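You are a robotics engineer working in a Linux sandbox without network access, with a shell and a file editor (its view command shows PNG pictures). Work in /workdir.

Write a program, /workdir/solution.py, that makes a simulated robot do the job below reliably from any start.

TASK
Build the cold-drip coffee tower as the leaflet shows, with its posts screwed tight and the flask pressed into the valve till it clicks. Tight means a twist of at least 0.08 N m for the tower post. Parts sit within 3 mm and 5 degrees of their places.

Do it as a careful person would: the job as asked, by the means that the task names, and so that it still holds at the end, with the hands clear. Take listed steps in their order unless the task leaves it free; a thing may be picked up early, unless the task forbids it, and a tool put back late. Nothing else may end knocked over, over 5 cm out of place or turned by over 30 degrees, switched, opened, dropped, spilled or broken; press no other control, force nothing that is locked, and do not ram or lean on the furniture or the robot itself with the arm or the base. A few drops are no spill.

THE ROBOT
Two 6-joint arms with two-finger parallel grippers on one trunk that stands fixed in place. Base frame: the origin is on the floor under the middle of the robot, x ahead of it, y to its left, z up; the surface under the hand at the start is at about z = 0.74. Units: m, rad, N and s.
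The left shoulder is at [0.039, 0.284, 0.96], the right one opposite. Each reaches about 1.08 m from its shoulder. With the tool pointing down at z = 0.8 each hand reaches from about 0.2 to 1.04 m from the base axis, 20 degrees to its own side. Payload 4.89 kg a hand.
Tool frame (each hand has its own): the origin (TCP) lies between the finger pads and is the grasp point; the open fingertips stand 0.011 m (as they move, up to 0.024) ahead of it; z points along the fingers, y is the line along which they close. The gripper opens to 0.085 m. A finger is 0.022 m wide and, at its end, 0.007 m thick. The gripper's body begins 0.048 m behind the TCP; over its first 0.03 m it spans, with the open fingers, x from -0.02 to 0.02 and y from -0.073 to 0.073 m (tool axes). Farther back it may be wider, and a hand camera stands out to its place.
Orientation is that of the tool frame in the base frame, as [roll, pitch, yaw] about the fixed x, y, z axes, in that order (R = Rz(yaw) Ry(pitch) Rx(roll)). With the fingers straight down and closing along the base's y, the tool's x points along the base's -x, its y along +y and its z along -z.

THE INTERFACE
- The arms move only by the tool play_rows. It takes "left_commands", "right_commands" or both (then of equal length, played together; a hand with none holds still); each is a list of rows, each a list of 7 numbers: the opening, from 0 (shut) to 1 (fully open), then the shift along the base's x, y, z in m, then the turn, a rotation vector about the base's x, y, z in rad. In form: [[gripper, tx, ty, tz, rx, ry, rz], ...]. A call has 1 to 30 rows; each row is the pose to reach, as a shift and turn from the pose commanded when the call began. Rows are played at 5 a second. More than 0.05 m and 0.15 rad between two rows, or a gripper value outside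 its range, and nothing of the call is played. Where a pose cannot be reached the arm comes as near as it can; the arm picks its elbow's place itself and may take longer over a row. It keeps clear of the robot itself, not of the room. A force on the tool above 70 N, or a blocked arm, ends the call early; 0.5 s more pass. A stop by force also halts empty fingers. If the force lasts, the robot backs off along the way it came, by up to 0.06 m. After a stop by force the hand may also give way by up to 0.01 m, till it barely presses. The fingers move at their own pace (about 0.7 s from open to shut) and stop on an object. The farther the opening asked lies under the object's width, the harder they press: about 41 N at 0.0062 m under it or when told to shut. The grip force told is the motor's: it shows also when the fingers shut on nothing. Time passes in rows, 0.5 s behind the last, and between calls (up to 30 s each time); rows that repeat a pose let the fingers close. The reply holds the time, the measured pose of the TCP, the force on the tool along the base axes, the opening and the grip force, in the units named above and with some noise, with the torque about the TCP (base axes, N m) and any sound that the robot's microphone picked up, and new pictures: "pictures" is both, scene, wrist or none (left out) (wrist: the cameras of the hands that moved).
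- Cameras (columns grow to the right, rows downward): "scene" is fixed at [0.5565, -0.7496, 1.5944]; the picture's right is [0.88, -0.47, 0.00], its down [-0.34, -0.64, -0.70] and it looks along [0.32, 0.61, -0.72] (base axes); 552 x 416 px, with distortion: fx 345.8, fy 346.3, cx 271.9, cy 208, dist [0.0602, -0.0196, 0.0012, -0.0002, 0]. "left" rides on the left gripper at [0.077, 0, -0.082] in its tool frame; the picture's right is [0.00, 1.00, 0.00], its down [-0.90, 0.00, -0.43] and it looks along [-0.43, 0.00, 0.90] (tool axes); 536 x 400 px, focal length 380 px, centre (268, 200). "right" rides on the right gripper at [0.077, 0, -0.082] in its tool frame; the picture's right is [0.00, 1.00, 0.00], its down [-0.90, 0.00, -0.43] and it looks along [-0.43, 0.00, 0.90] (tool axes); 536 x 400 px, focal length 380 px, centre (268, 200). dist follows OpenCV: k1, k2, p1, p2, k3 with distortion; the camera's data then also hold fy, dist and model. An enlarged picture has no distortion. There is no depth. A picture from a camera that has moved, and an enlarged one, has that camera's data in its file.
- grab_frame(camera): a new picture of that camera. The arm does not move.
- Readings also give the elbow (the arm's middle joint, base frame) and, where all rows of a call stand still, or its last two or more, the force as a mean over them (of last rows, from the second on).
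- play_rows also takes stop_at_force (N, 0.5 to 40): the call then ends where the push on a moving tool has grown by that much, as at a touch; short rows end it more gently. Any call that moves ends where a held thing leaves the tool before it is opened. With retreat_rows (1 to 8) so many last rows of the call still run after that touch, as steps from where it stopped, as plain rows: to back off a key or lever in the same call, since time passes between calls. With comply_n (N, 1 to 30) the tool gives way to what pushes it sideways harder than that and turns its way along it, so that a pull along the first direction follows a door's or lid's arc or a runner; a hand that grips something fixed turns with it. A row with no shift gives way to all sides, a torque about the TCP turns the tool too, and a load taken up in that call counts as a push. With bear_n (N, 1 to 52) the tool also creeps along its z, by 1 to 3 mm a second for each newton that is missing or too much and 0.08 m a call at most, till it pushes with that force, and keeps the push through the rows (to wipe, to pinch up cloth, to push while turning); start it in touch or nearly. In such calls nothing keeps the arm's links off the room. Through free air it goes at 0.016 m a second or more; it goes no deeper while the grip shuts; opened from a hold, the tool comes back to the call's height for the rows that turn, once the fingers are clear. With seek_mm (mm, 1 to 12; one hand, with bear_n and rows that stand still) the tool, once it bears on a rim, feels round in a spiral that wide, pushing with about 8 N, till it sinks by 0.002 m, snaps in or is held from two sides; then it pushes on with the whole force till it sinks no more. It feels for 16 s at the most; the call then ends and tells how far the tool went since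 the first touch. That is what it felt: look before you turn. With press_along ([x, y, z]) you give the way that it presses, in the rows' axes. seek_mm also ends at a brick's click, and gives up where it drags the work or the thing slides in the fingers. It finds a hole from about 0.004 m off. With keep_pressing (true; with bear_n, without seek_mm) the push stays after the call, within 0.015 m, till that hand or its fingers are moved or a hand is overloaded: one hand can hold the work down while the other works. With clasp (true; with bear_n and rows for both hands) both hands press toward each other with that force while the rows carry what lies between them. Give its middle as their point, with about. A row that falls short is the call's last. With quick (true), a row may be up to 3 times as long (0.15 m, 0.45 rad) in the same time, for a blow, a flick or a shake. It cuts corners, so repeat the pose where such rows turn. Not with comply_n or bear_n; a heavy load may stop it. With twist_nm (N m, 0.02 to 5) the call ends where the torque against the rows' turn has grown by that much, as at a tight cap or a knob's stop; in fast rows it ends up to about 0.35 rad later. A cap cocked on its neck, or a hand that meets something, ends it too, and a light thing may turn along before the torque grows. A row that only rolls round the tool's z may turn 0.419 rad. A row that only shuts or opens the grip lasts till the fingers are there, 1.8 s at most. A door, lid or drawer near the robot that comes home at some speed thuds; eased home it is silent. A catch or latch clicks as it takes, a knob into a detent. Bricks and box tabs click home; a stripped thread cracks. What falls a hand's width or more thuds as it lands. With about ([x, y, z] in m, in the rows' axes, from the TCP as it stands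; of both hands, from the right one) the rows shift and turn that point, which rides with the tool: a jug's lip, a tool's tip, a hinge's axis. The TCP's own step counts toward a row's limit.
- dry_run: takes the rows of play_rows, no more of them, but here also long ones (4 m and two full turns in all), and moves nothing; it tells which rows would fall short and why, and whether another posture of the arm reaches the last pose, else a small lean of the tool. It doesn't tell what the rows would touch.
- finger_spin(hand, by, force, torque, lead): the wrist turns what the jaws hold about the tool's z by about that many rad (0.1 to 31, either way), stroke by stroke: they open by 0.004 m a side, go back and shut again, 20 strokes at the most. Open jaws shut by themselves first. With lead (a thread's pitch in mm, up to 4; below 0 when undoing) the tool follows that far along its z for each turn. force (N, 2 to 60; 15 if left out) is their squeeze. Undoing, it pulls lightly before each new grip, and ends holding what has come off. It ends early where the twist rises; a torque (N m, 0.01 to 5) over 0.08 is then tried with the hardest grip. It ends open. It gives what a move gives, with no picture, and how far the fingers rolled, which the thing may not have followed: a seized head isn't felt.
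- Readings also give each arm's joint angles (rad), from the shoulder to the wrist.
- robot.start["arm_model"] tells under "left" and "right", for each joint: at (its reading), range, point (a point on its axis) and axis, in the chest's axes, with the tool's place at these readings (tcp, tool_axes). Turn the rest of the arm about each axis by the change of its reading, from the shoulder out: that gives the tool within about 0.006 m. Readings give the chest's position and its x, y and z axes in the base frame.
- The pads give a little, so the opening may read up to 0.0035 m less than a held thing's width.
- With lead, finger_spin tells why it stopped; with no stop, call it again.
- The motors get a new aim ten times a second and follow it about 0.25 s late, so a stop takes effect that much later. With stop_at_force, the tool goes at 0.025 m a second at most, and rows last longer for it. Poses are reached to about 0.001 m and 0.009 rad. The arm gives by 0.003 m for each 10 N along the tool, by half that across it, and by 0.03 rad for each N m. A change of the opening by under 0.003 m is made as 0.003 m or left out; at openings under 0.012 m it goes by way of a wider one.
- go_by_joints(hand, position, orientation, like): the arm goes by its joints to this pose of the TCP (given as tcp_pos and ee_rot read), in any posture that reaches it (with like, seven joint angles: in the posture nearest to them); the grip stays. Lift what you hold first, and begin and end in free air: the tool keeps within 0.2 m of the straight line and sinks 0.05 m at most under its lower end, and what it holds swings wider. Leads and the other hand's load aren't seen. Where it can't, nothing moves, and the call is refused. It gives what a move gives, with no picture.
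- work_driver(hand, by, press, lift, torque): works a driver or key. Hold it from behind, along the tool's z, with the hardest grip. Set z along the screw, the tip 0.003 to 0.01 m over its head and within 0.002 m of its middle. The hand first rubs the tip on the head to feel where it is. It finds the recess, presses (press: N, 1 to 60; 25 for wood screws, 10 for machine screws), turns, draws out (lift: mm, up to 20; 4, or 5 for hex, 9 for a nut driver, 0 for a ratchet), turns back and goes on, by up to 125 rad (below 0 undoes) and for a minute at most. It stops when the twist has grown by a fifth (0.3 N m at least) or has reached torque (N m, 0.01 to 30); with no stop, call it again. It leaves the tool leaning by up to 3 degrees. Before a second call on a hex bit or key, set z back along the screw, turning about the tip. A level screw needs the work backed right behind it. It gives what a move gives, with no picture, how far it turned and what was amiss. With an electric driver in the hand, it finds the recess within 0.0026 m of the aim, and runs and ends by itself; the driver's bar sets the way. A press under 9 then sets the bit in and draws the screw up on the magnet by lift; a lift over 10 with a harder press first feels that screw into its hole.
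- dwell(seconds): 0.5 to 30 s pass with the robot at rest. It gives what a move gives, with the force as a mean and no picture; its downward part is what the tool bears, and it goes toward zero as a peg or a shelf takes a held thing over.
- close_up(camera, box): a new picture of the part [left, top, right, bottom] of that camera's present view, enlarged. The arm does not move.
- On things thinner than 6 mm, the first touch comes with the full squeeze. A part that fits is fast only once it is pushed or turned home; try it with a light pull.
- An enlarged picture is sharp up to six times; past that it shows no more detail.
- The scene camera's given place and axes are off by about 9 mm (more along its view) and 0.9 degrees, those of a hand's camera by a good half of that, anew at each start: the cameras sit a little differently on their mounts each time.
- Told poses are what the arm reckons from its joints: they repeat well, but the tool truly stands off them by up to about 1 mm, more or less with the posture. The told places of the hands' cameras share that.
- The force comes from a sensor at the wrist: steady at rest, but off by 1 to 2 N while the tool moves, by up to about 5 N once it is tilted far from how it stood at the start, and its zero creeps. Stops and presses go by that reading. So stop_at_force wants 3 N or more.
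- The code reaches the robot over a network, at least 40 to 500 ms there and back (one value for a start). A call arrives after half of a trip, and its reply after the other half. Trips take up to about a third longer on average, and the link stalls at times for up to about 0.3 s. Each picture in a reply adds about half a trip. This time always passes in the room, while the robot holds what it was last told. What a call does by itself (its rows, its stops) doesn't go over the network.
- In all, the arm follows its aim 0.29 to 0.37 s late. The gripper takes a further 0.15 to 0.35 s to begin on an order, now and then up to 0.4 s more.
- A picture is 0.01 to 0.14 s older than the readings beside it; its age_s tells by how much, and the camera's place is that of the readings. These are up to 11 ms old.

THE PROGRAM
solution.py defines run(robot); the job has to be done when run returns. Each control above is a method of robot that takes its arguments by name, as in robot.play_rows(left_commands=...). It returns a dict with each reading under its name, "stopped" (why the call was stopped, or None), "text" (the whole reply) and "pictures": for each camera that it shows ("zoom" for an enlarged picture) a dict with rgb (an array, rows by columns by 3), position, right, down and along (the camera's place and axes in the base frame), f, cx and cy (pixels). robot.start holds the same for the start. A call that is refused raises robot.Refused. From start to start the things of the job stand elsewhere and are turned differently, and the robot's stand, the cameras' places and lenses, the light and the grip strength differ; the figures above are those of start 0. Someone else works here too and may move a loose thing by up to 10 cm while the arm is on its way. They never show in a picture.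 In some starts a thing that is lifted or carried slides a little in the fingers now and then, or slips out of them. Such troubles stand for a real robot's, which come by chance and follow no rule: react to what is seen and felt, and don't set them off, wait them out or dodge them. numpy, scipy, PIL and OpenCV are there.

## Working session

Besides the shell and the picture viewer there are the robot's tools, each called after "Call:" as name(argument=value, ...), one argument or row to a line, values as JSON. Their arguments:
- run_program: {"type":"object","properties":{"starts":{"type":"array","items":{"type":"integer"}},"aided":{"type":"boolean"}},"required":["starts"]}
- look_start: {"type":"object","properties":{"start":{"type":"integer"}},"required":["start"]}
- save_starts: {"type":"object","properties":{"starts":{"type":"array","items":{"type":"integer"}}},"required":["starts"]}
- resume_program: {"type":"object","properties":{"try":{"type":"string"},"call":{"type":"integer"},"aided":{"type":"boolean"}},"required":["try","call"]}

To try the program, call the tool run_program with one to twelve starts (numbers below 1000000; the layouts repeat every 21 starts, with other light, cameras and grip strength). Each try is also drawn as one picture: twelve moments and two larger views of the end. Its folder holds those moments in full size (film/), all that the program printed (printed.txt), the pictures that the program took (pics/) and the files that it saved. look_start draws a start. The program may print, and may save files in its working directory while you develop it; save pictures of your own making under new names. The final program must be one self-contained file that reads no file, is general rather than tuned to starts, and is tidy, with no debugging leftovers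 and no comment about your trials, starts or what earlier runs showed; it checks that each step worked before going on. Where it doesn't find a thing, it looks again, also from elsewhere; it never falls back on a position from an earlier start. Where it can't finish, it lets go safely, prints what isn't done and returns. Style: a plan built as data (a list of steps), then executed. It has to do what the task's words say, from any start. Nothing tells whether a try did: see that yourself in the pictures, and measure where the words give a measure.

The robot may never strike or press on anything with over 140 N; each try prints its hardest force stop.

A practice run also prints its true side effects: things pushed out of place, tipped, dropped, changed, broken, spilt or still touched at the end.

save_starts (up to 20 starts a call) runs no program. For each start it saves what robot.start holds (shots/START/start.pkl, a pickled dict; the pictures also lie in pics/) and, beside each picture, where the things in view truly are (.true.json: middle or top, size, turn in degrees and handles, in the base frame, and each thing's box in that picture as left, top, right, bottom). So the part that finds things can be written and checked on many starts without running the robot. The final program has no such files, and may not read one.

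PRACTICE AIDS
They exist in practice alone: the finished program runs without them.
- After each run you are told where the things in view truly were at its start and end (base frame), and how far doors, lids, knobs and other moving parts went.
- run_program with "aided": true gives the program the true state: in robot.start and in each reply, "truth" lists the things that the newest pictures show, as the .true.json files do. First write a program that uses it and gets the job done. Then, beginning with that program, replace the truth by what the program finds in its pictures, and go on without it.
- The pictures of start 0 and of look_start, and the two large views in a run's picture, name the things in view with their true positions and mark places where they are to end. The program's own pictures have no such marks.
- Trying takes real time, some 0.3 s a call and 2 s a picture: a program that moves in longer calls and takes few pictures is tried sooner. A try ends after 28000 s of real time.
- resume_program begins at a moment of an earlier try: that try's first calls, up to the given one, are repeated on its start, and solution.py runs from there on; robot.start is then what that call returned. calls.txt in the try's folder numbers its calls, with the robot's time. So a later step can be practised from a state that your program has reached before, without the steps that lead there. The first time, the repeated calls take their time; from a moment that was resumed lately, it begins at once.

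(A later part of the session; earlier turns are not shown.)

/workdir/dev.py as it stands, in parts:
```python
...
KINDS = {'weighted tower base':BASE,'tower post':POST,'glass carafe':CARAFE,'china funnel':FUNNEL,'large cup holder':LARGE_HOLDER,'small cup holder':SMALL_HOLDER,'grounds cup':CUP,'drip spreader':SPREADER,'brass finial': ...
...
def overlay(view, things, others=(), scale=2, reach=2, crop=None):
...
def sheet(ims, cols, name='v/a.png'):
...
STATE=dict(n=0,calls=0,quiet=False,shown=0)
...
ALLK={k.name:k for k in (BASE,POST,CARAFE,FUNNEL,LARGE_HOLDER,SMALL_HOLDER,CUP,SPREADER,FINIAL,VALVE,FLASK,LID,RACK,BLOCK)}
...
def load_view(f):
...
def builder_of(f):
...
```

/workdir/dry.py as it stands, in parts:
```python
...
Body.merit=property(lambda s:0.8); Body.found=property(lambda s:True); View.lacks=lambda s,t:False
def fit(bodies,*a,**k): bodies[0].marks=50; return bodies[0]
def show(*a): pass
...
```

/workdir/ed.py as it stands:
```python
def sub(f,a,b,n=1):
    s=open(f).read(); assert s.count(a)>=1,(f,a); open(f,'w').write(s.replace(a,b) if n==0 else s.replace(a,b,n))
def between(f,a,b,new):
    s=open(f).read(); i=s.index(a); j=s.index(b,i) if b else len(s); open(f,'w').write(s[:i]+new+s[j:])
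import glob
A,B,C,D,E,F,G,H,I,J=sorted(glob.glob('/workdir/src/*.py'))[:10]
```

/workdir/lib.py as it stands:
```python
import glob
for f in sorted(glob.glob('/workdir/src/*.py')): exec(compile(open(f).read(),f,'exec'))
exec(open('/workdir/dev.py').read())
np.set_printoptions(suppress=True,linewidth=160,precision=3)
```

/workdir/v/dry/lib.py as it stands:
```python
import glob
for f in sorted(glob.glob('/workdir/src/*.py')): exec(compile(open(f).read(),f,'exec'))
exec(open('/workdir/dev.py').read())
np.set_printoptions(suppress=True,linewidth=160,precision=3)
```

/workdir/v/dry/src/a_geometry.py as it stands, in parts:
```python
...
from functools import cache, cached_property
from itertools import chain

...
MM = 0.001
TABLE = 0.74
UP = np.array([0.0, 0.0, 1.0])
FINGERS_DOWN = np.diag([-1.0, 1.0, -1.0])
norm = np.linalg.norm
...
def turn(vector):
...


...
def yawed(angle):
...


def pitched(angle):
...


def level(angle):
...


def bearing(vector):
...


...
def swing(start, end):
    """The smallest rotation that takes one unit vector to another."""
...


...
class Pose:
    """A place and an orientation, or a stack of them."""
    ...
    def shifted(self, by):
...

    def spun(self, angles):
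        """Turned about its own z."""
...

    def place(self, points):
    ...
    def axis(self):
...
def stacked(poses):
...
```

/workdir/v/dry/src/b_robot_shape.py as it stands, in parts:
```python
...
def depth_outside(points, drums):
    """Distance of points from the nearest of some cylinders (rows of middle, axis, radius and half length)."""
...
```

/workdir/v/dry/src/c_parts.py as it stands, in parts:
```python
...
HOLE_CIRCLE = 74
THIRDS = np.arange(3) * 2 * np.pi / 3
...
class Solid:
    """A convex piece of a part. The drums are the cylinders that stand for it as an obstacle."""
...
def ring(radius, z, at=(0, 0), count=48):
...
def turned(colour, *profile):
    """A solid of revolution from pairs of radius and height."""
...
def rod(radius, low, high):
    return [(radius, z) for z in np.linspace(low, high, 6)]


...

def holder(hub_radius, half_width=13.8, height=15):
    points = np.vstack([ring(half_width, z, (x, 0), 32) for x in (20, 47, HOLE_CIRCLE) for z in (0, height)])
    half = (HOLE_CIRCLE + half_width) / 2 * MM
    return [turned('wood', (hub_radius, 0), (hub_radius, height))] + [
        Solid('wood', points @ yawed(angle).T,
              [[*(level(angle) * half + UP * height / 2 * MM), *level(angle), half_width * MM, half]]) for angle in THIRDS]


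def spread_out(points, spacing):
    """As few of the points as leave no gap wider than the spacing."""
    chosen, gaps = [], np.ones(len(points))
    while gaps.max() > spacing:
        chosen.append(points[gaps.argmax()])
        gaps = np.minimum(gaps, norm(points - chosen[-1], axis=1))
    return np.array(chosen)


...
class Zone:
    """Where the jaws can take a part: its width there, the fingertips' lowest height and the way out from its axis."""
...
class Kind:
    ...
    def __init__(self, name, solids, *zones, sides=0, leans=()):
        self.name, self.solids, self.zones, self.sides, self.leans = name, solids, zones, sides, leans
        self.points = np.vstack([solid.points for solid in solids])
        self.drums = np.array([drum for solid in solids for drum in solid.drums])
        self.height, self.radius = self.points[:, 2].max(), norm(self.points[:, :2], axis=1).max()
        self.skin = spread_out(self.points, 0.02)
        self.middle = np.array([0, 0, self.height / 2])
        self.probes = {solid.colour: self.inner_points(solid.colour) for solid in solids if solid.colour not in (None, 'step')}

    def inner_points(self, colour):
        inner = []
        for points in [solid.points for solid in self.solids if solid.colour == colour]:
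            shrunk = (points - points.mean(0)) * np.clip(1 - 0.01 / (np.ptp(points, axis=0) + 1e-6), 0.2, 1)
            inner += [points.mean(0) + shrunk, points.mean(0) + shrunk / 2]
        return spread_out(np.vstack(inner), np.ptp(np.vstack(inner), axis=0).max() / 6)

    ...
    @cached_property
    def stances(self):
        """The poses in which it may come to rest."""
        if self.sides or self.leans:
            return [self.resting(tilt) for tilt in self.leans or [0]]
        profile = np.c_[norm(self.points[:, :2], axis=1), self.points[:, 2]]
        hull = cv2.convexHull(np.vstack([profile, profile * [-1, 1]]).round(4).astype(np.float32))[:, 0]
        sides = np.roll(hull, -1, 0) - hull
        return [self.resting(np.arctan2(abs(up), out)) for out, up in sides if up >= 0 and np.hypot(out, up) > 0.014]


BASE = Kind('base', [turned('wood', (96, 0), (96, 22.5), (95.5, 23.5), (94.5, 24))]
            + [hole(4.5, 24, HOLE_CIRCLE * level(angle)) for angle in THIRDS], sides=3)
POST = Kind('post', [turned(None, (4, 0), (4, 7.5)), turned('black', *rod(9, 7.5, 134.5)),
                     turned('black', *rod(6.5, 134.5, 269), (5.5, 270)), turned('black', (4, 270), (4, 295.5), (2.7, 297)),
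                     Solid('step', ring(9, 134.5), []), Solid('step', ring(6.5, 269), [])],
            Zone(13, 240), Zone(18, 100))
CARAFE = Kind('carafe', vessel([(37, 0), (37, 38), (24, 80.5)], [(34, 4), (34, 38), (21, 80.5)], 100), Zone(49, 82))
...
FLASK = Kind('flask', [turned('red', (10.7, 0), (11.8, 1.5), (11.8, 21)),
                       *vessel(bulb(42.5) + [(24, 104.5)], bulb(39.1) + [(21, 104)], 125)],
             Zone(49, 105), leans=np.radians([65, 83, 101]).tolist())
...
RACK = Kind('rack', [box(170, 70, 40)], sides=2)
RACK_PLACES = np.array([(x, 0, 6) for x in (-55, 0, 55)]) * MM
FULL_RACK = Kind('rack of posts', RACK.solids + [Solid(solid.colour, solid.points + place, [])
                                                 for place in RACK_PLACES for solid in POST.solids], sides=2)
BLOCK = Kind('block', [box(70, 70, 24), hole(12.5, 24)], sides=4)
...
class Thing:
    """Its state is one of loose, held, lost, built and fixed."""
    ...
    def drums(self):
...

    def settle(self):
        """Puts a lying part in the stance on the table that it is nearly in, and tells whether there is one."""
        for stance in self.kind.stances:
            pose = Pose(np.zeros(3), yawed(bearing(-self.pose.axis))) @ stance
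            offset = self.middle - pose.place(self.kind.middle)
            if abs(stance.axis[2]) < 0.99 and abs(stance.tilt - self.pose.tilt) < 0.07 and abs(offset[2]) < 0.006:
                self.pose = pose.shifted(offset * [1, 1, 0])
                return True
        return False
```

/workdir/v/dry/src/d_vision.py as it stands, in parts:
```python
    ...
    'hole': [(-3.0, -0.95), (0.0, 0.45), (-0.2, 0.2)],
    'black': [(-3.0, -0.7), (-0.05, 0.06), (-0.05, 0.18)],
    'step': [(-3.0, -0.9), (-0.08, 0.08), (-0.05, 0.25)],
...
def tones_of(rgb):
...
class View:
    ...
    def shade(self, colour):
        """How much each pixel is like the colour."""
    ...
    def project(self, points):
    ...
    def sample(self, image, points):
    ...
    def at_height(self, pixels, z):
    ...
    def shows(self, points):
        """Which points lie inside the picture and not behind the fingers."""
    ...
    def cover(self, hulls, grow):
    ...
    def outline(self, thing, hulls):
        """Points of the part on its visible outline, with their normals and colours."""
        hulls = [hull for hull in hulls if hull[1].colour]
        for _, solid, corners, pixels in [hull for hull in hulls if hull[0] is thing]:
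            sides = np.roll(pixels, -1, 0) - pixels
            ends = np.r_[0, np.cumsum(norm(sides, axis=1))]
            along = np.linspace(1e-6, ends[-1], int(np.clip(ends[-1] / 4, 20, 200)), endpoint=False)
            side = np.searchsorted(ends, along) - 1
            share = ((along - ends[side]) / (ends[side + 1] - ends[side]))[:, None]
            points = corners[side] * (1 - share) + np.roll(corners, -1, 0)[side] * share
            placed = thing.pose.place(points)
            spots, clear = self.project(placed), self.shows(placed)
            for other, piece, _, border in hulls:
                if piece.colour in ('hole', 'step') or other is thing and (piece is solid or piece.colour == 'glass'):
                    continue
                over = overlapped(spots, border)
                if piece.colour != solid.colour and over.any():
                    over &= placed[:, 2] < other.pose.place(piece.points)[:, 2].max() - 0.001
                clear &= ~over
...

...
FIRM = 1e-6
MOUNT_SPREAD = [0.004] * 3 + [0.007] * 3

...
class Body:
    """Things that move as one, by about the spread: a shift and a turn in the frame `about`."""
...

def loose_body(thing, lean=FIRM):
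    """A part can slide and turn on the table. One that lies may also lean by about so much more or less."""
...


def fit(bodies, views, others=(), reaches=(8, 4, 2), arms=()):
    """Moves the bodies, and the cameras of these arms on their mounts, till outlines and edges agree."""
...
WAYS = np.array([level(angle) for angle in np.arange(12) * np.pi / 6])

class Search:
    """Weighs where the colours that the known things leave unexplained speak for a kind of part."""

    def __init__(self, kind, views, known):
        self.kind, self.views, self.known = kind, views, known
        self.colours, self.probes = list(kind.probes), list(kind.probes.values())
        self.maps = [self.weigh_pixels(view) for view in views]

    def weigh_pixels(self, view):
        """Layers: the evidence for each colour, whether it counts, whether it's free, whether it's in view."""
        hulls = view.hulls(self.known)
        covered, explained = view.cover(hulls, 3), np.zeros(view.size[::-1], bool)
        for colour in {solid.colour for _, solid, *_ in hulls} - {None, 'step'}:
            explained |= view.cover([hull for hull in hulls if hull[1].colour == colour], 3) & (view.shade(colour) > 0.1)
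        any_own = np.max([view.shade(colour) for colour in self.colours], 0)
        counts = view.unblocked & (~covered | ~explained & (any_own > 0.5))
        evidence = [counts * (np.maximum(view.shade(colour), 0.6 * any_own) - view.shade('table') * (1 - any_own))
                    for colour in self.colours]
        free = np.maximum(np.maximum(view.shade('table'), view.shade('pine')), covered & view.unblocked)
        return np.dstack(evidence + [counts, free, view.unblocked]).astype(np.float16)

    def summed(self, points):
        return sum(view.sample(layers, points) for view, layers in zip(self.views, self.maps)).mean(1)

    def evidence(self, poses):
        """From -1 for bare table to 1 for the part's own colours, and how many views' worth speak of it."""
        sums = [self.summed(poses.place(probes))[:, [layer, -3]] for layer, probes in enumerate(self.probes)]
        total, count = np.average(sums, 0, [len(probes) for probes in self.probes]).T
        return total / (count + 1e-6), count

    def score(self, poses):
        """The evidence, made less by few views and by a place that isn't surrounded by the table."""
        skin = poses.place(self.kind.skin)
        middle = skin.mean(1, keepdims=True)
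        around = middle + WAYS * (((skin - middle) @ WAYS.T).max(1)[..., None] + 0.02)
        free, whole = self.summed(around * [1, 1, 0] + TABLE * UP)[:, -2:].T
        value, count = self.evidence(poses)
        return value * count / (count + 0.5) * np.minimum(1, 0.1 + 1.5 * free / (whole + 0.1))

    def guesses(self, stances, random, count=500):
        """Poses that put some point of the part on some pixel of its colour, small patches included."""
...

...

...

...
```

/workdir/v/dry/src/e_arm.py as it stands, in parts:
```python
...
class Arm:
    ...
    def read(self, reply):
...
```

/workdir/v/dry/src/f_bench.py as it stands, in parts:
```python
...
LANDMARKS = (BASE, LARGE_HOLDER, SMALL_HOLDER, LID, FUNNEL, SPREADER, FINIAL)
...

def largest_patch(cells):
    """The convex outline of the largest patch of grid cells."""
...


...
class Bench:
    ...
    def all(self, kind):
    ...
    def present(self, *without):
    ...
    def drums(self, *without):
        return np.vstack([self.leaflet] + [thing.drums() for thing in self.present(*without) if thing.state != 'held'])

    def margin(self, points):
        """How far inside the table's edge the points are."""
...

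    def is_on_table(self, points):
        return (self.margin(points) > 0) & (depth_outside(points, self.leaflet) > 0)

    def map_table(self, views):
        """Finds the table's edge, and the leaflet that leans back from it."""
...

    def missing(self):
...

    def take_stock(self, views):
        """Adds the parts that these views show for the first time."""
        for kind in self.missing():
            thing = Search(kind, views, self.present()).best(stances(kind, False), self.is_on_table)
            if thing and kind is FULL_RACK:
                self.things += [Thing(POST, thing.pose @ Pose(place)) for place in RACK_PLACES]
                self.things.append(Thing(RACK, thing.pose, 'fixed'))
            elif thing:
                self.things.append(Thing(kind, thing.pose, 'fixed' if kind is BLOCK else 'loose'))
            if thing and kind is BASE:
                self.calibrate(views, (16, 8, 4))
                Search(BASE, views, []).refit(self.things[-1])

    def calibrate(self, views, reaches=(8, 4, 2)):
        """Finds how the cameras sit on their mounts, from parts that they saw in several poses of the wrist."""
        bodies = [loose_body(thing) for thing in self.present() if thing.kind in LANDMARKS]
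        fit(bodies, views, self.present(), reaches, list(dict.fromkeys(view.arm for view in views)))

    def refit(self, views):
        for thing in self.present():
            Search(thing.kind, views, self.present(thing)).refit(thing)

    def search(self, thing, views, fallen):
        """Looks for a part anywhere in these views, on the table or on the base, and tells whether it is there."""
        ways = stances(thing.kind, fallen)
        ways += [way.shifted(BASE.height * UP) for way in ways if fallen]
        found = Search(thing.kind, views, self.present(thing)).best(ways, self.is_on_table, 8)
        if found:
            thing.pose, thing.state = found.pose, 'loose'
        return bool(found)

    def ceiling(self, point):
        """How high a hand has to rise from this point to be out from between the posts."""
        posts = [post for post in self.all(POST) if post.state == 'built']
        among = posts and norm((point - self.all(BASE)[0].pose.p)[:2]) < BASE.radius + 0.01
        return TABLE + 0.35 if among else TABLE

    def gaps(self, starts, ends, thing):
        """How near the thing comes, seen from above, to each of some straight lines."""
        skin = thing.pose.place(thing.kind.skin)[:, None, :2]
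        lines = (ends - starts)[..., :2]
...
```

```bash
cd /workdir; cp -r src v/src_023; cat > t.py <<'EOF'
exec(open('ed.py').read())
# ---- parts
between(C,'def holder(','def spread_out','''def holder(hub_radius, half_width=13.8, height=15):
    points = np.vstack([ring(half_width, z, (x, 0), 32) for x in (20, 47, HOLE_CIRCLE) for z in (0, height)])
    return [turned('wood', (hub_radius, 0), (hub_radius, height))] + [
        Solid('wood', points @ yawed(angle).T,
              [[*(level(angle) * out + UP * height / 2) * MM, *UP, 0.0145, height / 2 * MM] for out in (40, 57, 74)])
        for angle in THIRDS]


''')
sub(C,"Zone(13, 240), Zone(18, 100))","Zone(13, 240), Zone(18, 105), Zone(18, 70), Zone(13, 150), leans=[np.pi / 2])")
between(C,'    def settle(self):',None,'''    def settled(self, stances):
        """Its pose in the stance that it is nearest to, and how far its skin would move to get there."""
        options, skin = [], self.kind.skin
        for stance in stances:
            R = swing(self.pose.axis, yawed(bearing(-self.pose.axis)) @ stance.axis) @ self.pose.R
            pose = Pose(np.r_[self.middle[:2], stance.place(self.kind.middle)[2]] - R @ self.kind.middle, R)
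            options.append((pose, norm(pose.place(skin) - self.pose.place(skin), axis=1).max()))
        return min(options, key=lambda option: option[1])
''')
# ---- vision
sub(D,'''                if piece.colour in ('hole', 'step') or other is thing and (piece is solid or piece.colour == 'glass'):
                    continue''','''                if piece.colour in ('hole', 'step', 'glass') or other is thing and (piece is solid or piece.colour == 'tan'):
                    continue''')
between(D,'class Search:',None,'''class Search:
    """Weighs where the colours that the known things leave unexplained speak for a kind of part."""

    def __init__(self, kind, views, known, fallen=False):
        self.kind, self.views, self.known, self.fallen = kind, views, known, fallen
        self.colours, self.probes = list(kind.probes), list(kind.probes.values())
        self.maps = [self.weigh_pixels(view) for view in views]
        self.random = np.random.default_rng(len(known) + len(views))

    def weigh_pixels(self, view):
        """Layers: the evidence for each colour, whether it counts, whether it's free, whether it's in view."""
        hulls = view.hulls(self.known)
        covered, explained = view.cover(hulls, 3), np.zeros(view.size[::-1], bool)
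        for colour in {solid.colour for _, solid, *_ in hulls} - {None, 'step'}:
            explained |= view.cover([hull for hull in hulls if hull[1].colour == colour], 3) & (view.shade(colour) > 0.1)
        any_own = np.max([view.shade(colour) for colour in self.colours], 0)
        counts = view.unblocked & (~covered | ~explained & (any_own > 0.5))
        evidence = [counts * (np.maximum(view.shade(colour), 0.6 * any_own) - view.shade('table') * (1 - any_own))
                    for colour in self.colours]
        free = np.maximum(np.maximum(view.shade('table'), view.shade('pine')), covered & view.unblocked)
        return np.dstack(evidence + [counts, free, view.unblocked]).astype(np.float16)

    def summed(self, points):
        return sum(view.sample(layers, points) for view, layers in zip(self.views, self.maps)).mean(1)

    def evidence(self, poses):
        """From -1 for bare table to 1 for the part's own colours, and how many views' worth speak of it."""
        sums = [self.summed(poses.place(probes))[:, [layer, -3]] for layer, probes in enumerate(self.probes)]
        total, count = np.average(sums, 0, [len(probes) for probes in self.probes]).T
        return total / (count + 1e-6), count

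    def score(self, poses):
        """The evidence, made less by few views and by a place that isn't surrounded by the table."""
        skin = poses.place(self.kind.skin)
        middle = skin.mean(1, keepdims=True)
        around = middle + WAYS * (((skin - middle) @ WAYS.T).max(1)[..., None] + 0.02)
        free, whole = self.summed(around * [1, 1, 0] + TABLE * UP)[:, -2:].T
        value, count = self.evidence(poses)
        return value * count / (count + 0.5) * np.minimum(1, 0.1 + 1.5 * free / (whole + 0.1))

    def guesses(self, stances):
        """Poses that put some point of the part on some pixel of its colour, small patches included."""
        count, random = max(500, 6000 * self.fallen // len(self.views) // len(self.probes)), self.random
        for view, layers in zip(self.views, self.maps):
            for layer, probes in enumerate(self.probes):
                likely = cv2.erode((layers[..., layer] > 0.7).astype(np.uint8), np.ones((2, 2)))
                _, labels, stats, _ = cv2.connectedComponentsWithStats(likely)
                rows, columns = np.nonzero(likely & (stats[labels, 4] > 12))
                if len(rows):
                    chances = stats[labels[rows, columns], 4] ** -0.7
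                    pixels = random.choice(np.c_[columns, rows], count, p=chances / chances.sum())
                    spins = Pose(np.zeros(3)).spun(random.uniform(0, 2 * np.pi, count))
                    poses = spins @ stacked(stances)[random.integers(len(stances), size=count)]
                    points = (poses @ Pose(random.choice(probes, count))).p
                    yield poses.shifted(view.at_height(pixels, points[:, 2:]) - points)

    def polish(self, thing):
        """Tries ever smaller moves on the table, or in all ways for a fallen part, and keeps the best."""
        size = max(self.kind.radius, self.kind.height / 2)
        for scale in (0.012, 0.008, 0.006, 0.004, 0.003, 0.002):
            shifts, turns, slides = self.random.normal(0, scale, (3, 150, 3)) * (np.arange(150) > 0)[:, None]
            shifts = shifts * [1, 1, self.fallen / 2] + slides[:, :1] * thing.pose.axis * [1, 1, 0] * size / 0.04
            turns = turns * [self.fallen / 2, self.fallen / 2, 1.5] / size
            poses = Pose(thing.middle + shifts, turn(turns)) @ thing.pose.shifted(-thing.middle)
            thing.pose = poses[self.score(poses).argmax()]

    def refit(self, thing, stances):
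        """Fits the outline, in one of the stances if that does about as well as a free pose."""
        if self.kind.sides:
            fit([loose_body(thing)], self.views, self.known, (12, 6))
            poses = thing.pose.spun(np.linspace(-np.pi, np.pi, 120) / self.kind.sides)
            thing.pose = poses[gaussian_filter1d(self.evidence(poses)[0], 2, mode='wrap').argmax()]
        if not self.fallen and thing.pose.tilt < 0.01:
            return fit([loose_body(thing)], self.views, self.known)
        free = fit([Body([thing], ANY_WAY, Pose(thing.middle))], self.views, self.known, (12, 8, 4, 2))
        rest = Thing(self.kind, thing.settled(stances)[0])
        body = fit([loose_body(rest)], self.views, self.known, (6, 4, 2))
        if body.support < 0.8 * free.support:
            return replace(free, support=0.8 * free.support)
        thing.pose = rest.pose
        return body

    def candidates(self, stances, is_possible):
        """Rough poses, the likeliest first. A fallen part is also tried end for end."""
        batches = list(self.guesses(stances)) or [stacked(stances)]
        scores = np.concatenate([self.score(batch) for batch in batches])
        poses = Pose(np.vstack([batch.p for batch in batches]), np.vstack([batch.R for batch in batches]))
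        poses = poses[np.argsort(-scores)[:600]]
        middles, scores = (poses @ Pose(self.kind.middle)).p, self.score(poses) * is_possible(self.kind, poses)
        while scores.max() > 0.1:
            first = scores.argmax()
            thing = Thing(self.kind, poses[first])
            self.polish(thing)
            yield scores[first], thing.pose
            if self.fallen and not self.kind.sides:
                yield scores[first], thing.pose @ Pose(self.kind.height * UP, FINGERS_DOWN)
            scores[(norm(middles - middles[first], axis=1) < 0.02) & (poses.axis @ poses.axis[first] > 0.9)] = 0

    def best(self, stances, is_possible, others=(), least=0.3):
        """The part that fits best, in one of the stances or else near one of the other poses. None if none fits."""
        best, merit = None, 0
        for rough, pose in islice(self.candidates(stances * 3 + list(others), is_possible), 12 if self.fallen else 5):
            if rough < 0.8 * merit:
                break
            thing = Thing(self.kind, pose)
            body = self.refit(thing, stances)
            score = self.score(stacked([thing.pose]))[0] * is_possible(self.kind, stacked([thing.pose]))[0]
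            STATE.get('tell') and print('   cand', round(rough, 2), thing.middle, np.degrees(thing.pose.tilt).round(), 'score %.2f support %.2f' % (score, body.support), body.marks)  # DEV
            if body.marks >= 12 and body.support > least and score > 0.25 and score * body.support > merit:
                best, merit = thing, score * body.support
        return best
''')
between(D,'def loose_body(','def fit(','''def loose_body(thing):
    """A part that can slide and turn on the table."""
    round_and_upright = not thing.kind.sides and abs(thing.pose.axis[2]) > 0.9999
    return Body([thing], [0.02, 0.02, FIRM, FIRM, FIRM, FIRM if round_and_upright else 0.25], Pose(thing.middle))


''')
sub(D,"MOUNT_SPREAD = [0.004] * 3 + [0.007] * 3","ANY_WAY = [0.02, 0.02, 0.005, 0.15, 0.15, 0.15]\nMOUNT_SPREAD = [0.004] * 3 + [0.007] * 3")
sub(A,"import chain","import chain, islice")
# ---- bench
between(F,'def stances(','def largest_patch','''def stances(kind, fallen=False):
    """How a part is put out, and how else it may come to rest. The flask and the posts stand in their stands."""
    upright = kind.resting(0).shifted({FLASK: 0.0055, POST: 0.006}.get(kind, 0) * UP)
    return [upright] + [stance for stance in kind.stances if stance.tilt > 0.01 and (fallen or kind is FLASK)]


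''')
between(F,'    def is_on_table(','    def map_table','''    def is_possible(self, kind, poses):
        """Which poses lie over the table, clear of the leaflet, and rest on the table or on something else."""
        middles, skin = (poses @ Pose(kind.middle)).p, poses.place(kind.skin)
        gaps = depth_outside(skin, self.drums()).min(1)
        resting = np.minimum(gaps, skin[..., 2].min(1) - TABLE) < 0.012
        return (self.margin(middles) > 0) & (depth_outside(middles, self.leaflet) > 0) & resting

''')
between(F,'    def take_stock(','    def ceiling','''    def take_stock(self, views):
        """Adds the parts that these views show for the first time. The base tells roughly how the cameras sit."""
        for kind in self.missing():
            search = Search(kind, views, self.present())
            thing = search.best(stances(kind), self.is_possible, least=0.1 if kind is BASE else 0.3)
            if thing and kind is FULL_RACK:
                self.things += [Thing(POST, thing.pose @ Pose(place)) for place in RACK_PLACES]
                self.things.append(Thing(RACK, thing.pose, 'fixed'))
            elif thing:
                self.things.append(Thing(kind, thing.pose, 'fixed' if kind is BLOCK else 'loose'))
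            if kind is BASE:
                if not thing:
                    return
                self.calibrate(views, (16, 8, 4))
                Search(BASE, views, []).refit(self.things[-1], stances(BASE))

    def calibrate(self, views, reaches=(8, 4, 2)):
        """Finds how the cameras sit on their mounts, from parts that they saw in several poses of the wrist."""
        bodies = [loose_body(thing) for thing in self.present() if thing.kind in LANDMARKS]
        fit(bodies, views, self.present(), reaches, list(dict.fromkeys(view.arm for view in views)))

    def refit(self, views):
        for thing in self.present():
            Search(thing.kind, views, self.present(thing)).refit(thing, stances(thing.kind))

    def search(self, thing, views):
        """Looks for a part anywhere in these views, also leaning or on top of others, and tells whether it's there."""
        kind, known = thing.kind, self.present(thing)
        fallen = kind is not BASE
        tops = {round(other.pose.place(other.kind.points)[:, 2].max() - TABLE, 2)
                for other in known if other.kind.sides or other.state == 'built' and other.kind is not POST}
        others = [kind.resting(tilt) for tilt in np.linspace(0, np.pi, 19)]
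        others += [stance.shifted(top * UP) for stance in kind.stances for top in tops]
        found = Search(kind, views, known, fallen).best(stances(kind, fallen), self.is_possible, others * fallen)
        if found:
            thing.pose, thing.state = found.pose, 'loose'
        return bool(found)

    def review(self, thing, views):
        """Notes which of a fallen part's neighbours no longer fit their places."""
        for other in self.present(thing):
            ends = thing.pose.p, thing.pose.place(2 * thing.kind.middle)
            if other.state == 'loose' and self.gaps(ends[0], ends[1][None], other)[0] < 0.1:
                body = fit([loose_body(other)], views, self.present(), (8, 4, 2))
                if body.marks > 40 and body.merit < 0.35:
                    other.state = 'lost'

''')
sub(F,"if thing.state != 'held'])","if thing.state != 'held'])")
EOF
python3 t.py; cat > find_test.py <<'EOF'
"""find_test.py RUNDIR KINDNAME first last : offline search for a lost part in the saved views"""
exec(open('lib.py').read())
import sys
def find_test(d,name,sets,state=None,show_=True):
    out=[]
    for ns in sets:
        V=[load_view('runs/%s/view%03d.pkl'%(d,n)) for n in ns]
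        b=builder_of(sorted(glob.glob('runs/%s/state*.pkl'%d))[-1]).bench; b.things=V[0].things
        t=([t for t in b.things if t.kind.name==name and t.state=='lost'] or [t for t in b.things if t.kind.name==name and t.pose.tilt>.1] or b.all(ALLK[name]))[0]; t.state='lost'
        t0=time.process_time(); ok=b.search(t,V)
        tr=[(x['centre'],x['tilt']) for v in V for x in v.truth or [] if KINDS.get(x['name']) is t.kind]
        tr=min(tr,key=lambda x:norm(x[0]-t.middle)) if tr else None
        print(d,list(ns),ok,t.middle,'tilt %.1f'%np.degrees(t.pose.tilt),'true',tr,'%.1fs'%(time.process_time()-t0),flush=True)
        if ok: out+=[overlay(v,[t],b.present(),scale=1) for v in V[-2:]]
    return out
EOF
cat > t.py <<'EOF'
exec(open('find_test.py').read())
STATE['tell']=False
find_test('023_start0','post',[(38,39),(38,39,40,41),(48,49),(48,49,50,51),(53,54),(53,54,55,56)])
find_test('023_start1','funnel',[range(57,k) for k in (59,61,63,65,67,71)])
find_test('023_start0','carafe',[(22,23),(22,23,24,25)])
find_test('023_start4','flask',[(87,88),(87,88,89,90)])
EOF
python3 t.py
```

```text
023_start0 [38, 39] False [0.873 0.332 0.974] tilt 0.1 true ([0.893, 0.385, 0.894], 0) 2.3s
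023_start0 [38, 39, 40, 41] True [0.651 0.217 0.758] tilt 93.0 true ([0.684, 0.281, 0.762], 92) 4.3s
023_start0 [48, 49] True [0.638 0.178 0.749] tilt 90.0 true ([0.684, 0.281, 0.762], 92) 2.1s
023_start0 [48, 49, 50, 51] True [0.626 0.166 0.749] tilt 90.0 true ([0.684, 0.281, 0.762], 92) 3.3s
023_start0 [53, 54] False [0.737 0.346 0.773] tilt 92.7 true ([0.684, 0.281, 0.762], 92) 2.5s
023_start0 [53, 54, 55, 56] False [0.737 0.346 0.773] tilt 92.7 true ([0.684, 0.281, 0.762], 92) 4.1s
023_start1 [57, 58] True [ 1.056 -0.082  0.751] tilt 180.0 true ([0.839, 0.35, 0.751], 0) 1.9s
023_start1 [57, 58, 59, 60] True [ 1.058 -0.082  0.764] tilt 38.2 true ([0.839, 0.35, 0.751], 0) 3.9s
023_start1 [57, 58, 59, 60, 61, 62] False [ 0.713 -0.02   0.861] tilt 0.0 true ([0.839, 0.35, 0.751], 0) 4.9s
023_start1 [57, 58, 59, 60, 61, 62, 63, 64] False [ 0.713 -0.02   0.861] tilt 0.0 true ([0.839, 0.35, 0.751], 0) 6.5s
023_start1 [57, 58, 59, 60, 61, 62, 63, 64, 65, 66] False [ 0.713 -0.02   0.861] tilt 0.0 true ([0.839, 0.35, 0.751], 0) 8.0s
023_start1 [57, 58, 59, 60, 61, 62, 63, 64, 65, 66, 67, 68, 69, 70] False [ 0.713 -0.02   0.861] tilt 0.0 true ([0.839, 0.35, 0.751], 0) 9.7s
023_start0 [22, 23] True [ 0.63  -0.001  0.79 ] tilt 0.0 true ([0.629, -0.001, 0.79], 0) 2.6s
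023_start0 [22, 23, 24, 25] True [ 0.63  -0.001  0.79 ] tilt 0.0 true ([0.629, -0.001, 0.79], 0) 4.8s
023_start4 [87, 88] True [ 0.633 -0.312  0.782] tilt 65.0 true ([0.632, -0.312, 0.781], 65) 3.4s
023_start4 [87, 88, 89, 90] True [ 0.633 -0.312  0.782] tilt 65.0 true ([0.632, -0.312, 0.781], 65) 6.8s
```

```bash
cd /workdir; rm -f v/a.png; cat > t.py <<'EOF'
exec(open('find_test.py').read())
STATE['tell']=True
ims=find_test('023_start0','post',[(38,39,40,41),(48,49,50,51)])
sheet(ims,2)
EOF
python3 t.py
```

```text
   cand 0.69 [0.705 0.376 0.857] 32.0 score 0.26 support 0.21 282
   cand 0.69 [0.705 0.376 0.865] 150.0 score 0.01 support 0.25 299
   cand 0.67 [0.636 0.44  0.749] 90.0 score 0.40 support 0.24 98
   cand 0.67 [0.628 0.43  0.749] 90.0 score 0.29 support 0.29 126
   cand 0.65 [0.65  0.215 0.749] 90.0 score 0.30 support 0.34 288
   cand 0.65 [0.651 0.217 0.758] 93.0 score 0.42 support 0.38 429
   cand 0.64 [0.679 0.378 0.749] 90.0 score 0.49 support 0.22 215
   cand 0.64 [0.682 0.379 0.864] 29.0 score 0.20 support 0.16 267
   cand 0.62 [0.646 0.426 0.764] 89.0 score 0.67 support 0.17 265
   cand 0.62 [0.645 0.429 0.749] 90.0 score -0.29 support 0.23 79
   cand 0.58 [0.646 0.276 0.895] 0.0 score -0.36 support 0.11 266
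   cand 0.58 [0.643 0.272 0.877] 160.0 score 0.27 support 0.09 246
023_start0 [38, 39, 40, 41] True [0.651 0.217 0.758] tilt 93.0 true ([0.684, 0.281, 0.762], 92) 4.4s
   cand 0.55 [0.59  0.144 0.895] 0.0 score -0.19 support 0.32 210
   cand 0.55 [0.588 0.144 0.851] 142.0 score 0.15 support 0.32 284
   cand 0.55 [0.649 0.155 0.865] 148.0 score 0.66 support 0.21 267
   cand 0.55 [0.649 0.154 0.866] 33.0 score 0.45 support 0.25 264
   cand 0.55 [0.626 0.166 0.749] 90.0 score 0.36 support 0.41 283
   cand 0.55 [0.625 0.169 0.749] 90.0 score 0.04 support 0.30 285
   cand 0.55 [ 0.752 -0.009  0.838] 131.0 score 0.43 support 0.13 74
   cand 0.55 [ 0.748 -0.007  0.838] 49.0 score -0.29 support 0.14 69
   cand 0.55 [0.668 0.12  0.749] 90.0 score -0.31 support 0.10 292
   cand 0.55 [0.67  0.123 0.868] 24.0 score 0.22 support 0.07 233
   cand 0.55 [ 0.669 -0.015  0.749] 90.0 score 0.27 support 0.50 16
   cand 0.55 [ 0.663 -0.008  0.749] 90.0 score 0.24 support 0.55 22
023_start0 [48, 49, 50, 51] True [0.626 0.166 0.749] tilt 90.0 true ([0.684, 0.281, 0.762], 92) 3.8s
```

View /workdir/v/a.png

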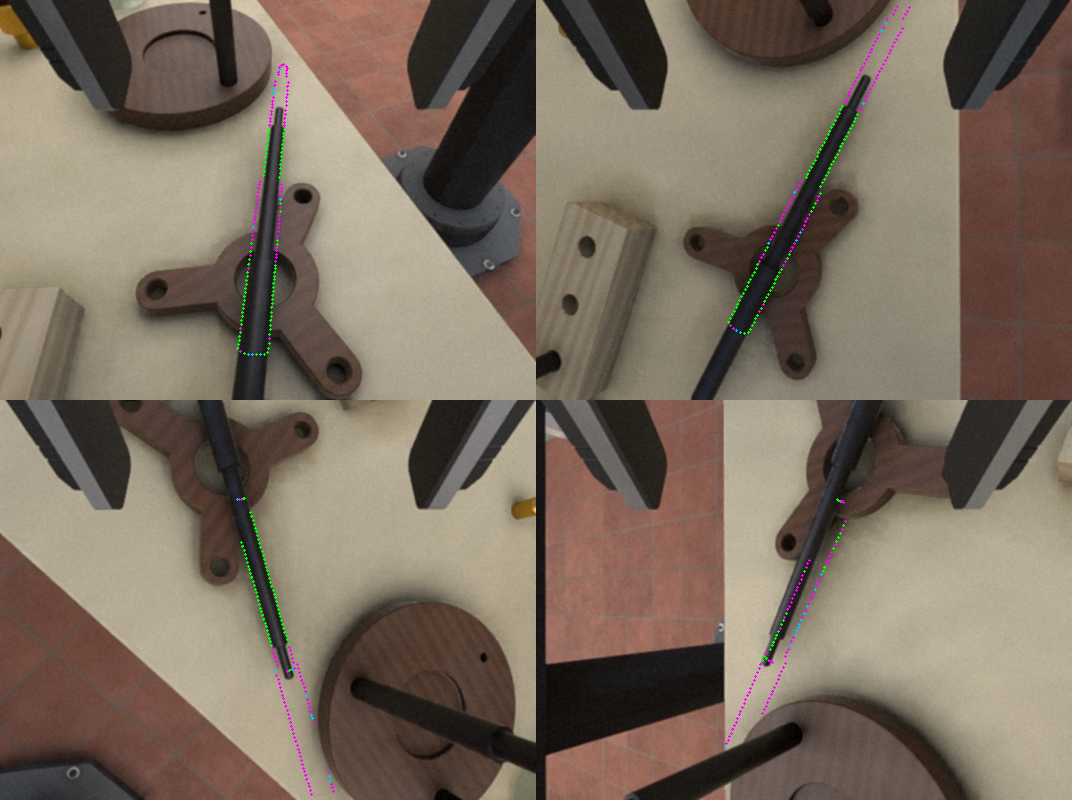

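```bash
cd /workdir; rm -f v/a.png; cat > t.py <<'EOF'
exec(open('find_test.py').read())
print({k.name:{c:len(p) for c,p in k.probes.items()} for k in ALLK.values()}, {k.name:len(k.skin) for k in ALLK.values()})
for ns in [(38,39),(38,39,40,41),(48,49,50,51),(53,54,55,56)]:
    V=[load_view('runs/023_start0/view%03d.pkl'%n) for n in ns]; T=V[0].things
    known=[t for t in T if t.state!='lost']
    S=Search(POST,V,known,True)
    c=np.array([0.684,0.281,0.762]); best=None
    for yaw in np.radians(np.arange(0,360,1.)):
        R=yawed(yaw)@pitched(np.radians(92)); p=Pose(c-R@POST.middle,R); s=S.score(stacked([p]))[0]
        if best is None or s>best[0]: best=(s,p,yaw)
    t=Thing(POST,best[1]); print(ns,best[0],np.degrees(best[2]),S.evidence(stacked([t.pose])),t.pose.axis)
    for flip in (0,1):
        u=Thing(POST,t.pose@Pose(POST.height*UP,FINGERS_DOWN) if flip else t.pose); b=S.refit(u,stances(POST,True)); print('   ',u.middle,np.degrees(u.pose.tilt),b.support,S.score(stacked([u.pose])))
    if ns==(38,39,40,41): ims=[np.dstack([np.clip(m[...,0].astype(float)*127+128,0,255).astype(np.uint8)]*3)[::-1,::-1] for m in S.maps]
sheet(ims,2)
EOF
python3 t.py
```

```text
{'base': {'wood': 22, 'hole': 3}, 'post': {'black': 5}, 'carafe': {'glass': 49, 'tan': 22}, 'funnel': {'white': 35}, 'large holder': {'wood': 13}, 'small holder': {'wood': 11}, 'cup': {'grounds': 48, 'glass': 24}, 'spreader': {'steel': 25}, 'finial': {'brass': 29}, 'valve': {'brass': 32}, 'flask': {'red': 37, 'glass': 78, 'tan': 22}, 'lid': {'wood': 34}, 'rack': {'pine': 12}, 'block': {'pine': 12, 'hole': 14}} {'base': 45, 'post': 12, 'carafe': 22, 'funnel': 12, 'large holder': 30, 'small holder': 26, 'cup': 25, 'spreader': 6, 'finial': 2, 'valve': 11, 'flask': 41, 'lid': 10, 'rack': 8, 'block': 10}
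(38, 39) 0.6666660000006667 59.00000000000001 (array([1.]), array([1.])) [-0.515 -0.857 -0.035]
    [0.687 0.279 0.749] 90.00000000360133 0.7699115044247787 [0.198]
    [0.681 0.274 0.749] 89.99999999483069 0.5677966101694916 [0.401]
(38, 39, 40, 41) 0.5148687771166334 59.00000000000001 (array([0.614]), array([2.6])) [-0.515 -0.857 -0.035]
    [0.684 0.28  0.763] 92.41448810808261 0.7564516129032258 [0.44]
    [0.681 0.274 0.749] 89.99999999765971 0.39221556886227543 [0.474]
(48, 49, 50, 51) 0.51950171244763 61.0 (array([0.649]), array([2.])) [-0.485 -0.874 -0.035]
    [0.684 0.281 0.762] 92.2122870726595 0.736326530612245 [0.459]
    [0.682 0.275 0.749] 89.9999999971256 0.44966442953020136 [0.422]
(53, 54, 55, 56) 0.602791721502462 61.0 (array([0.703]), array([3.])) [-0.485 -0.874 -0.035]
    [0.685 0.277 0.749] 89.99999998902996 0.750599520383693 [0.414]
    [0.682 0.274 0.749] 90.00000000385779 0.3880952380952381 [0.366]
```

View /workdir/v/a.png

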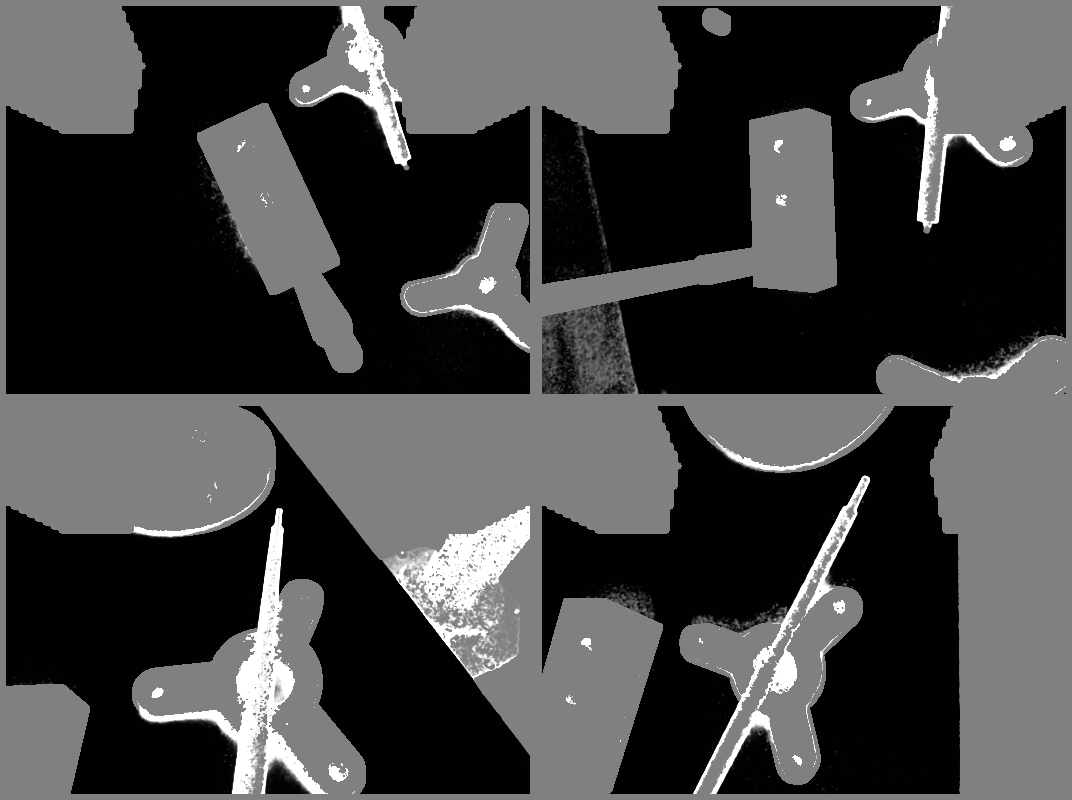

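```bash
cd /workdir; cat > t.py <<'EOF'
exec(open('find_test.py').read())
c=np.array([0.684,0.281,0.762]); ax=np.array([-0.485,-0.874,-0.035]); P=c+np.linspace(-.13,.13,60)[:,None]*ax
for n in (38,39,40,41,50,51,55,56):
    v=load_view('runs/023_start0/view%03d.pkl'%n); Q=P[v.shows(P)]
    if len(Q): print(n,np.percentile(v.sample(tones_of(v.rgb)-v.table,Q),[5,50,95],axis=0).T.round(2).tolist())
EOF
python3 t.py
```

```text
38 [[-1.46, -1.26, -0.86], [-0.05, -0.02, 0.02], [0.1, 0.15, 0.19]]
39 [[-1.29, -0.94, -0.71], [-0.06, -0.04, -0.0], [0.18, 0.2, 0.23]]
40 [[-1.18, -0.79, -0.71], [-0.06, -0.04, -0.02], [0.14, 0.17, 0.19]]
41 [[-1.3, -1.21, -1.11], [-0.14, -0.08, -0.03], [0.18, 0.25, 0.31]]
50 [[-1.34, -1.19, -1.08], [-0.1, -0.07, -0.03], [0.15, 0.22, 0.27]]
51 [[-1.52, -1.14, -0.64], [-0.06, -0.03, -0.0], [0.13, 0.17, 0.19]]
55 [[-1.31, -1.07, -0.95], [-0.09, -0.05, -0.02], [0.16, 0.21, 0.26]]
56 [[-1.52, -1.21, -0.7], [-0.06, -0.03, 0.02], [0.13, 0.16, 0.19]]
```

```bash
cd /workdir; rm -f v/a.png; cat > t.py <<'EOF'
exec(open('ed.py').read())
sub(D,"'black': [(-3.0, -0.7), (-0.05, 0.06), (-0.05, 0.18)]","'black': [(-3.0, -0.65), (-0.12, 0.06), (-0.05, 0.3)]")
sub(C,"        return spread_out(np.vstack(inner), np.ptp(np.vstack(inner), axis=0).max() / 6)","        extent = np.sort(np.ptp(np.vstack(inner), axis=0))\n        return spread_out(np.vstack(inner), min(extent[2] / 6, extent[1] + 0.001))")
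sub(C,"return [(radius, z) for z in np.linspace(low, high, 6)]","return [(radius, z) for z in np.linspace(low, high, 8)]")
sub(C,"spread_out(self.points, 0.02)","spread_out(self.points, min(0.02, self.height / 2 + self.radius / 8))")
sub(D,'''        rest = Thing(self.kind, thing.settled(stances)[0])
        body = fit([loose_body(rest)], self.views, self.known, (6, 4, 2))
        if body.support < 0.8 * free.support:
            return replace(free, support=0.8 * free.support)
''','''        pose, gap = thing.settled(stances)
        rest = Thing(self.kind, pose)
        body = fit([loose_body(rest)], self.views, self.known, (6, 4, 2))
        if body.support < free.support * (0.75 if gap < 0.006 else 1):
            return replace(free, support=0.85 * free.support)
''')
exec(open('find_test.py').read())
print({k.name:{c:len(p) for c,p in k.probes.items()} for k in ALLK.values()}, {k.name:len(k.skin) for k in ALLK.values()})
find_test('023_start0','post',[(38,39),(38,39,40,41),(48,49),(48,49,50,51),(53,54),(53,54,55,56)])
ims=[]
for n in range(57,71):
    v=load_view('runs/023_start1/view%03d.pkl'%n); im=v.raw.copy(); k=0
    for p,c in (([0.839,0.35,0.751],(255,0,0)),([1.057,-0.08,0.751],(0,255,0))):
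        if v.shows(np.array([p]))[0]: cv2.circle(im,tuple(v.project(np.array([p]))[0].astype(int).tolist()),35,c); k=1
    if k: ims.append(cv2.resize(im[::-1,::-1],None,fx=.7,fy=.7)); print(n)
sheet(ims,3)
EOF
python3 t.py
```

```text
{'base': {'wood': 22, 'hole': 3}, 'post': {'black': 21}, 'carafe': {'glass': 49, 'tan': 22}, 'funnel': {'white': 35}, 'large holder': {'wood': 13}, 'small holder': {'wood': 11}, 'cup': {'grounds': 48, 'glass': 24}, 'spreader': {'steel': 25}, 'finial': {'brass': 29}, 'valve': {'brass': 32}, 'flask': {'red': 37, 'glass': 78, 'tan': 22}, 'lid': {'wood': 34}, 'rack': {'pine': 12}, 'block': {'pine': 12, 'hole': 14}} {'base': 45, 'post': 16, 'carafe': 22, 'funnel': 17, 'large holder': 32, 'small holder': 30, 'cup': 25, 'spreader': 6, 'finial': 6, 'valve': 11, 'flask': 41, 'lid': 20, 'rack': 8, 'block': 10}
023_start0 [38, 39] True [0.683 0.28  0.763] tilt 92.0 true ([0.684, 0.281, 0.762], 92) 2.3s
023_start0 [38, 39, 40, 41] True [0.684 0.28  0.763] tilt 92.3 true ([0.684, 0.281, 0.762], 92) 3.0s
023_start0 [48, 49] True [0.684 0.28  0.762] tilt 92.2 true ([0.684, 0.281, 0.762], 92) 2.3s
023_start0 [48, 49, 50, 51] True [0.684 0.281 0.762] tilt 92.2 true ([0.684, 0.281, 0.762], 92) 3.1s
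023_start0 [53, 54] True [0.684 0.275 0.749] tilt 90.0 true ([0.684, 0.281, 0.762], 92) 2.8s
023_start0 [53, 54, 55, 56] True [0.684 0.281 0.763] tilt 92.2 true ([0.684, 0.281, 0.762], 92) 2.8s
57
58
59
60
62
63
65
66
69
70
```

View /workdir/v/a.png

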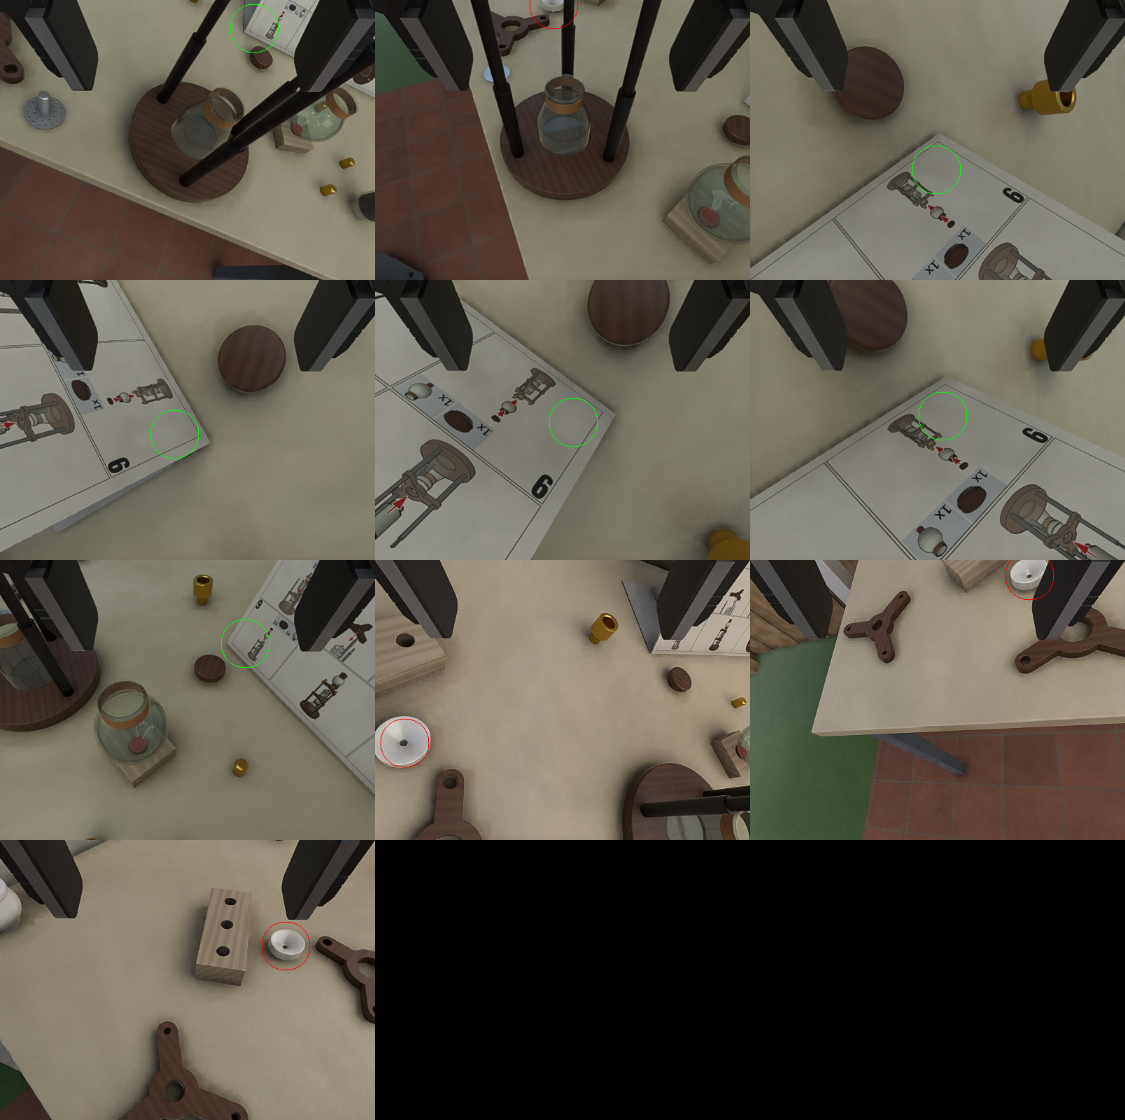

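```bash
cd /workdir; rm -f v/a.png; cat > t.py <<'EOF'
exec(open('find_test.py').read())
ims=[]
for s in range(8):
    b=builder_of(sorted(glob.glob('runs/023_start%d/state01*.pkl'%s))[0]).bench
    V=[load_view('runs/023_start%d/view%03d.pkl'%(s,n)) for n in range(1,9)]
    for v in V:
        v.arm.mount=[load_view('runs/023_start%d/view%03d.pkl'%(s,n)).arm for n in range(22,9,-1) if load_view('runs/023_start%d/view%03d.pkl'%(s,n)).arm.side==v.arm.side][0].mount
    v=max(V,key=lambda v:v.shade('white').sum()); im=v.raw.copy()
    for d in b.leaflet:
        P=d[:3]+np.linspace(-1,1,80)[:,None]*d[3:6]*d[7]
        for q in v.project(P): cv2.circle(im,tuple(q.clip(-9,999).astype(int).tolist()),1,(255,0,0))
    print(s,b.leaflet[0].round(3)); ims.append(cv2.resize(im[::-1,::-1],None,fx=.7,fy=.7))
sheet(ims,3)
EOF
python3 t.py; cat shots/1/pics/000_scene.true.json | python3 -c "
import json,sys
j=json.load(sys.stdin); j=j['things'] if isinstance(j,dict) else j
print([t['name'] for t in j])"
```

```text
0 [ 1.072 -0.315  0.75   0.085 -0.996  0.     0.045  0.226]
1 [ 1.129 -0.257  0.75   0.145 -0.989  0.     0.045  0.227]
2 [ 1.092 -0.365  0.75  -0.1   -0.995  0.     0.045  0.196]
3 [ 1.084 -0.313  0.75   0.031 -1.     0.     0.045  0.18 ]
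4 [ 1.064 -0.226  0.75  -0.06  -0.998  0.     0.045  0.103]
5 [ 1.104 -0.22   0.75   0.    -1.     0.     0.045  0.15 ]
6 [ 1.067 -0.19   0.75  -0.085 -0.996  0.     0.045  0.226]
7 [ 1.047 -0.386  0.75  -0.118 -0.993  0.     0.045  0.211]
['weighted tower base', 'brass finial', 'brass finial', 'brass finial', 'large cup holder', 'small cup holder', 'glass carafe', 'china funnel', 'grounds cup', 'drip spreader', 'drip valve', 'flask lid', 'tower post', 'tower post', 'tower post', 'water flask']
```

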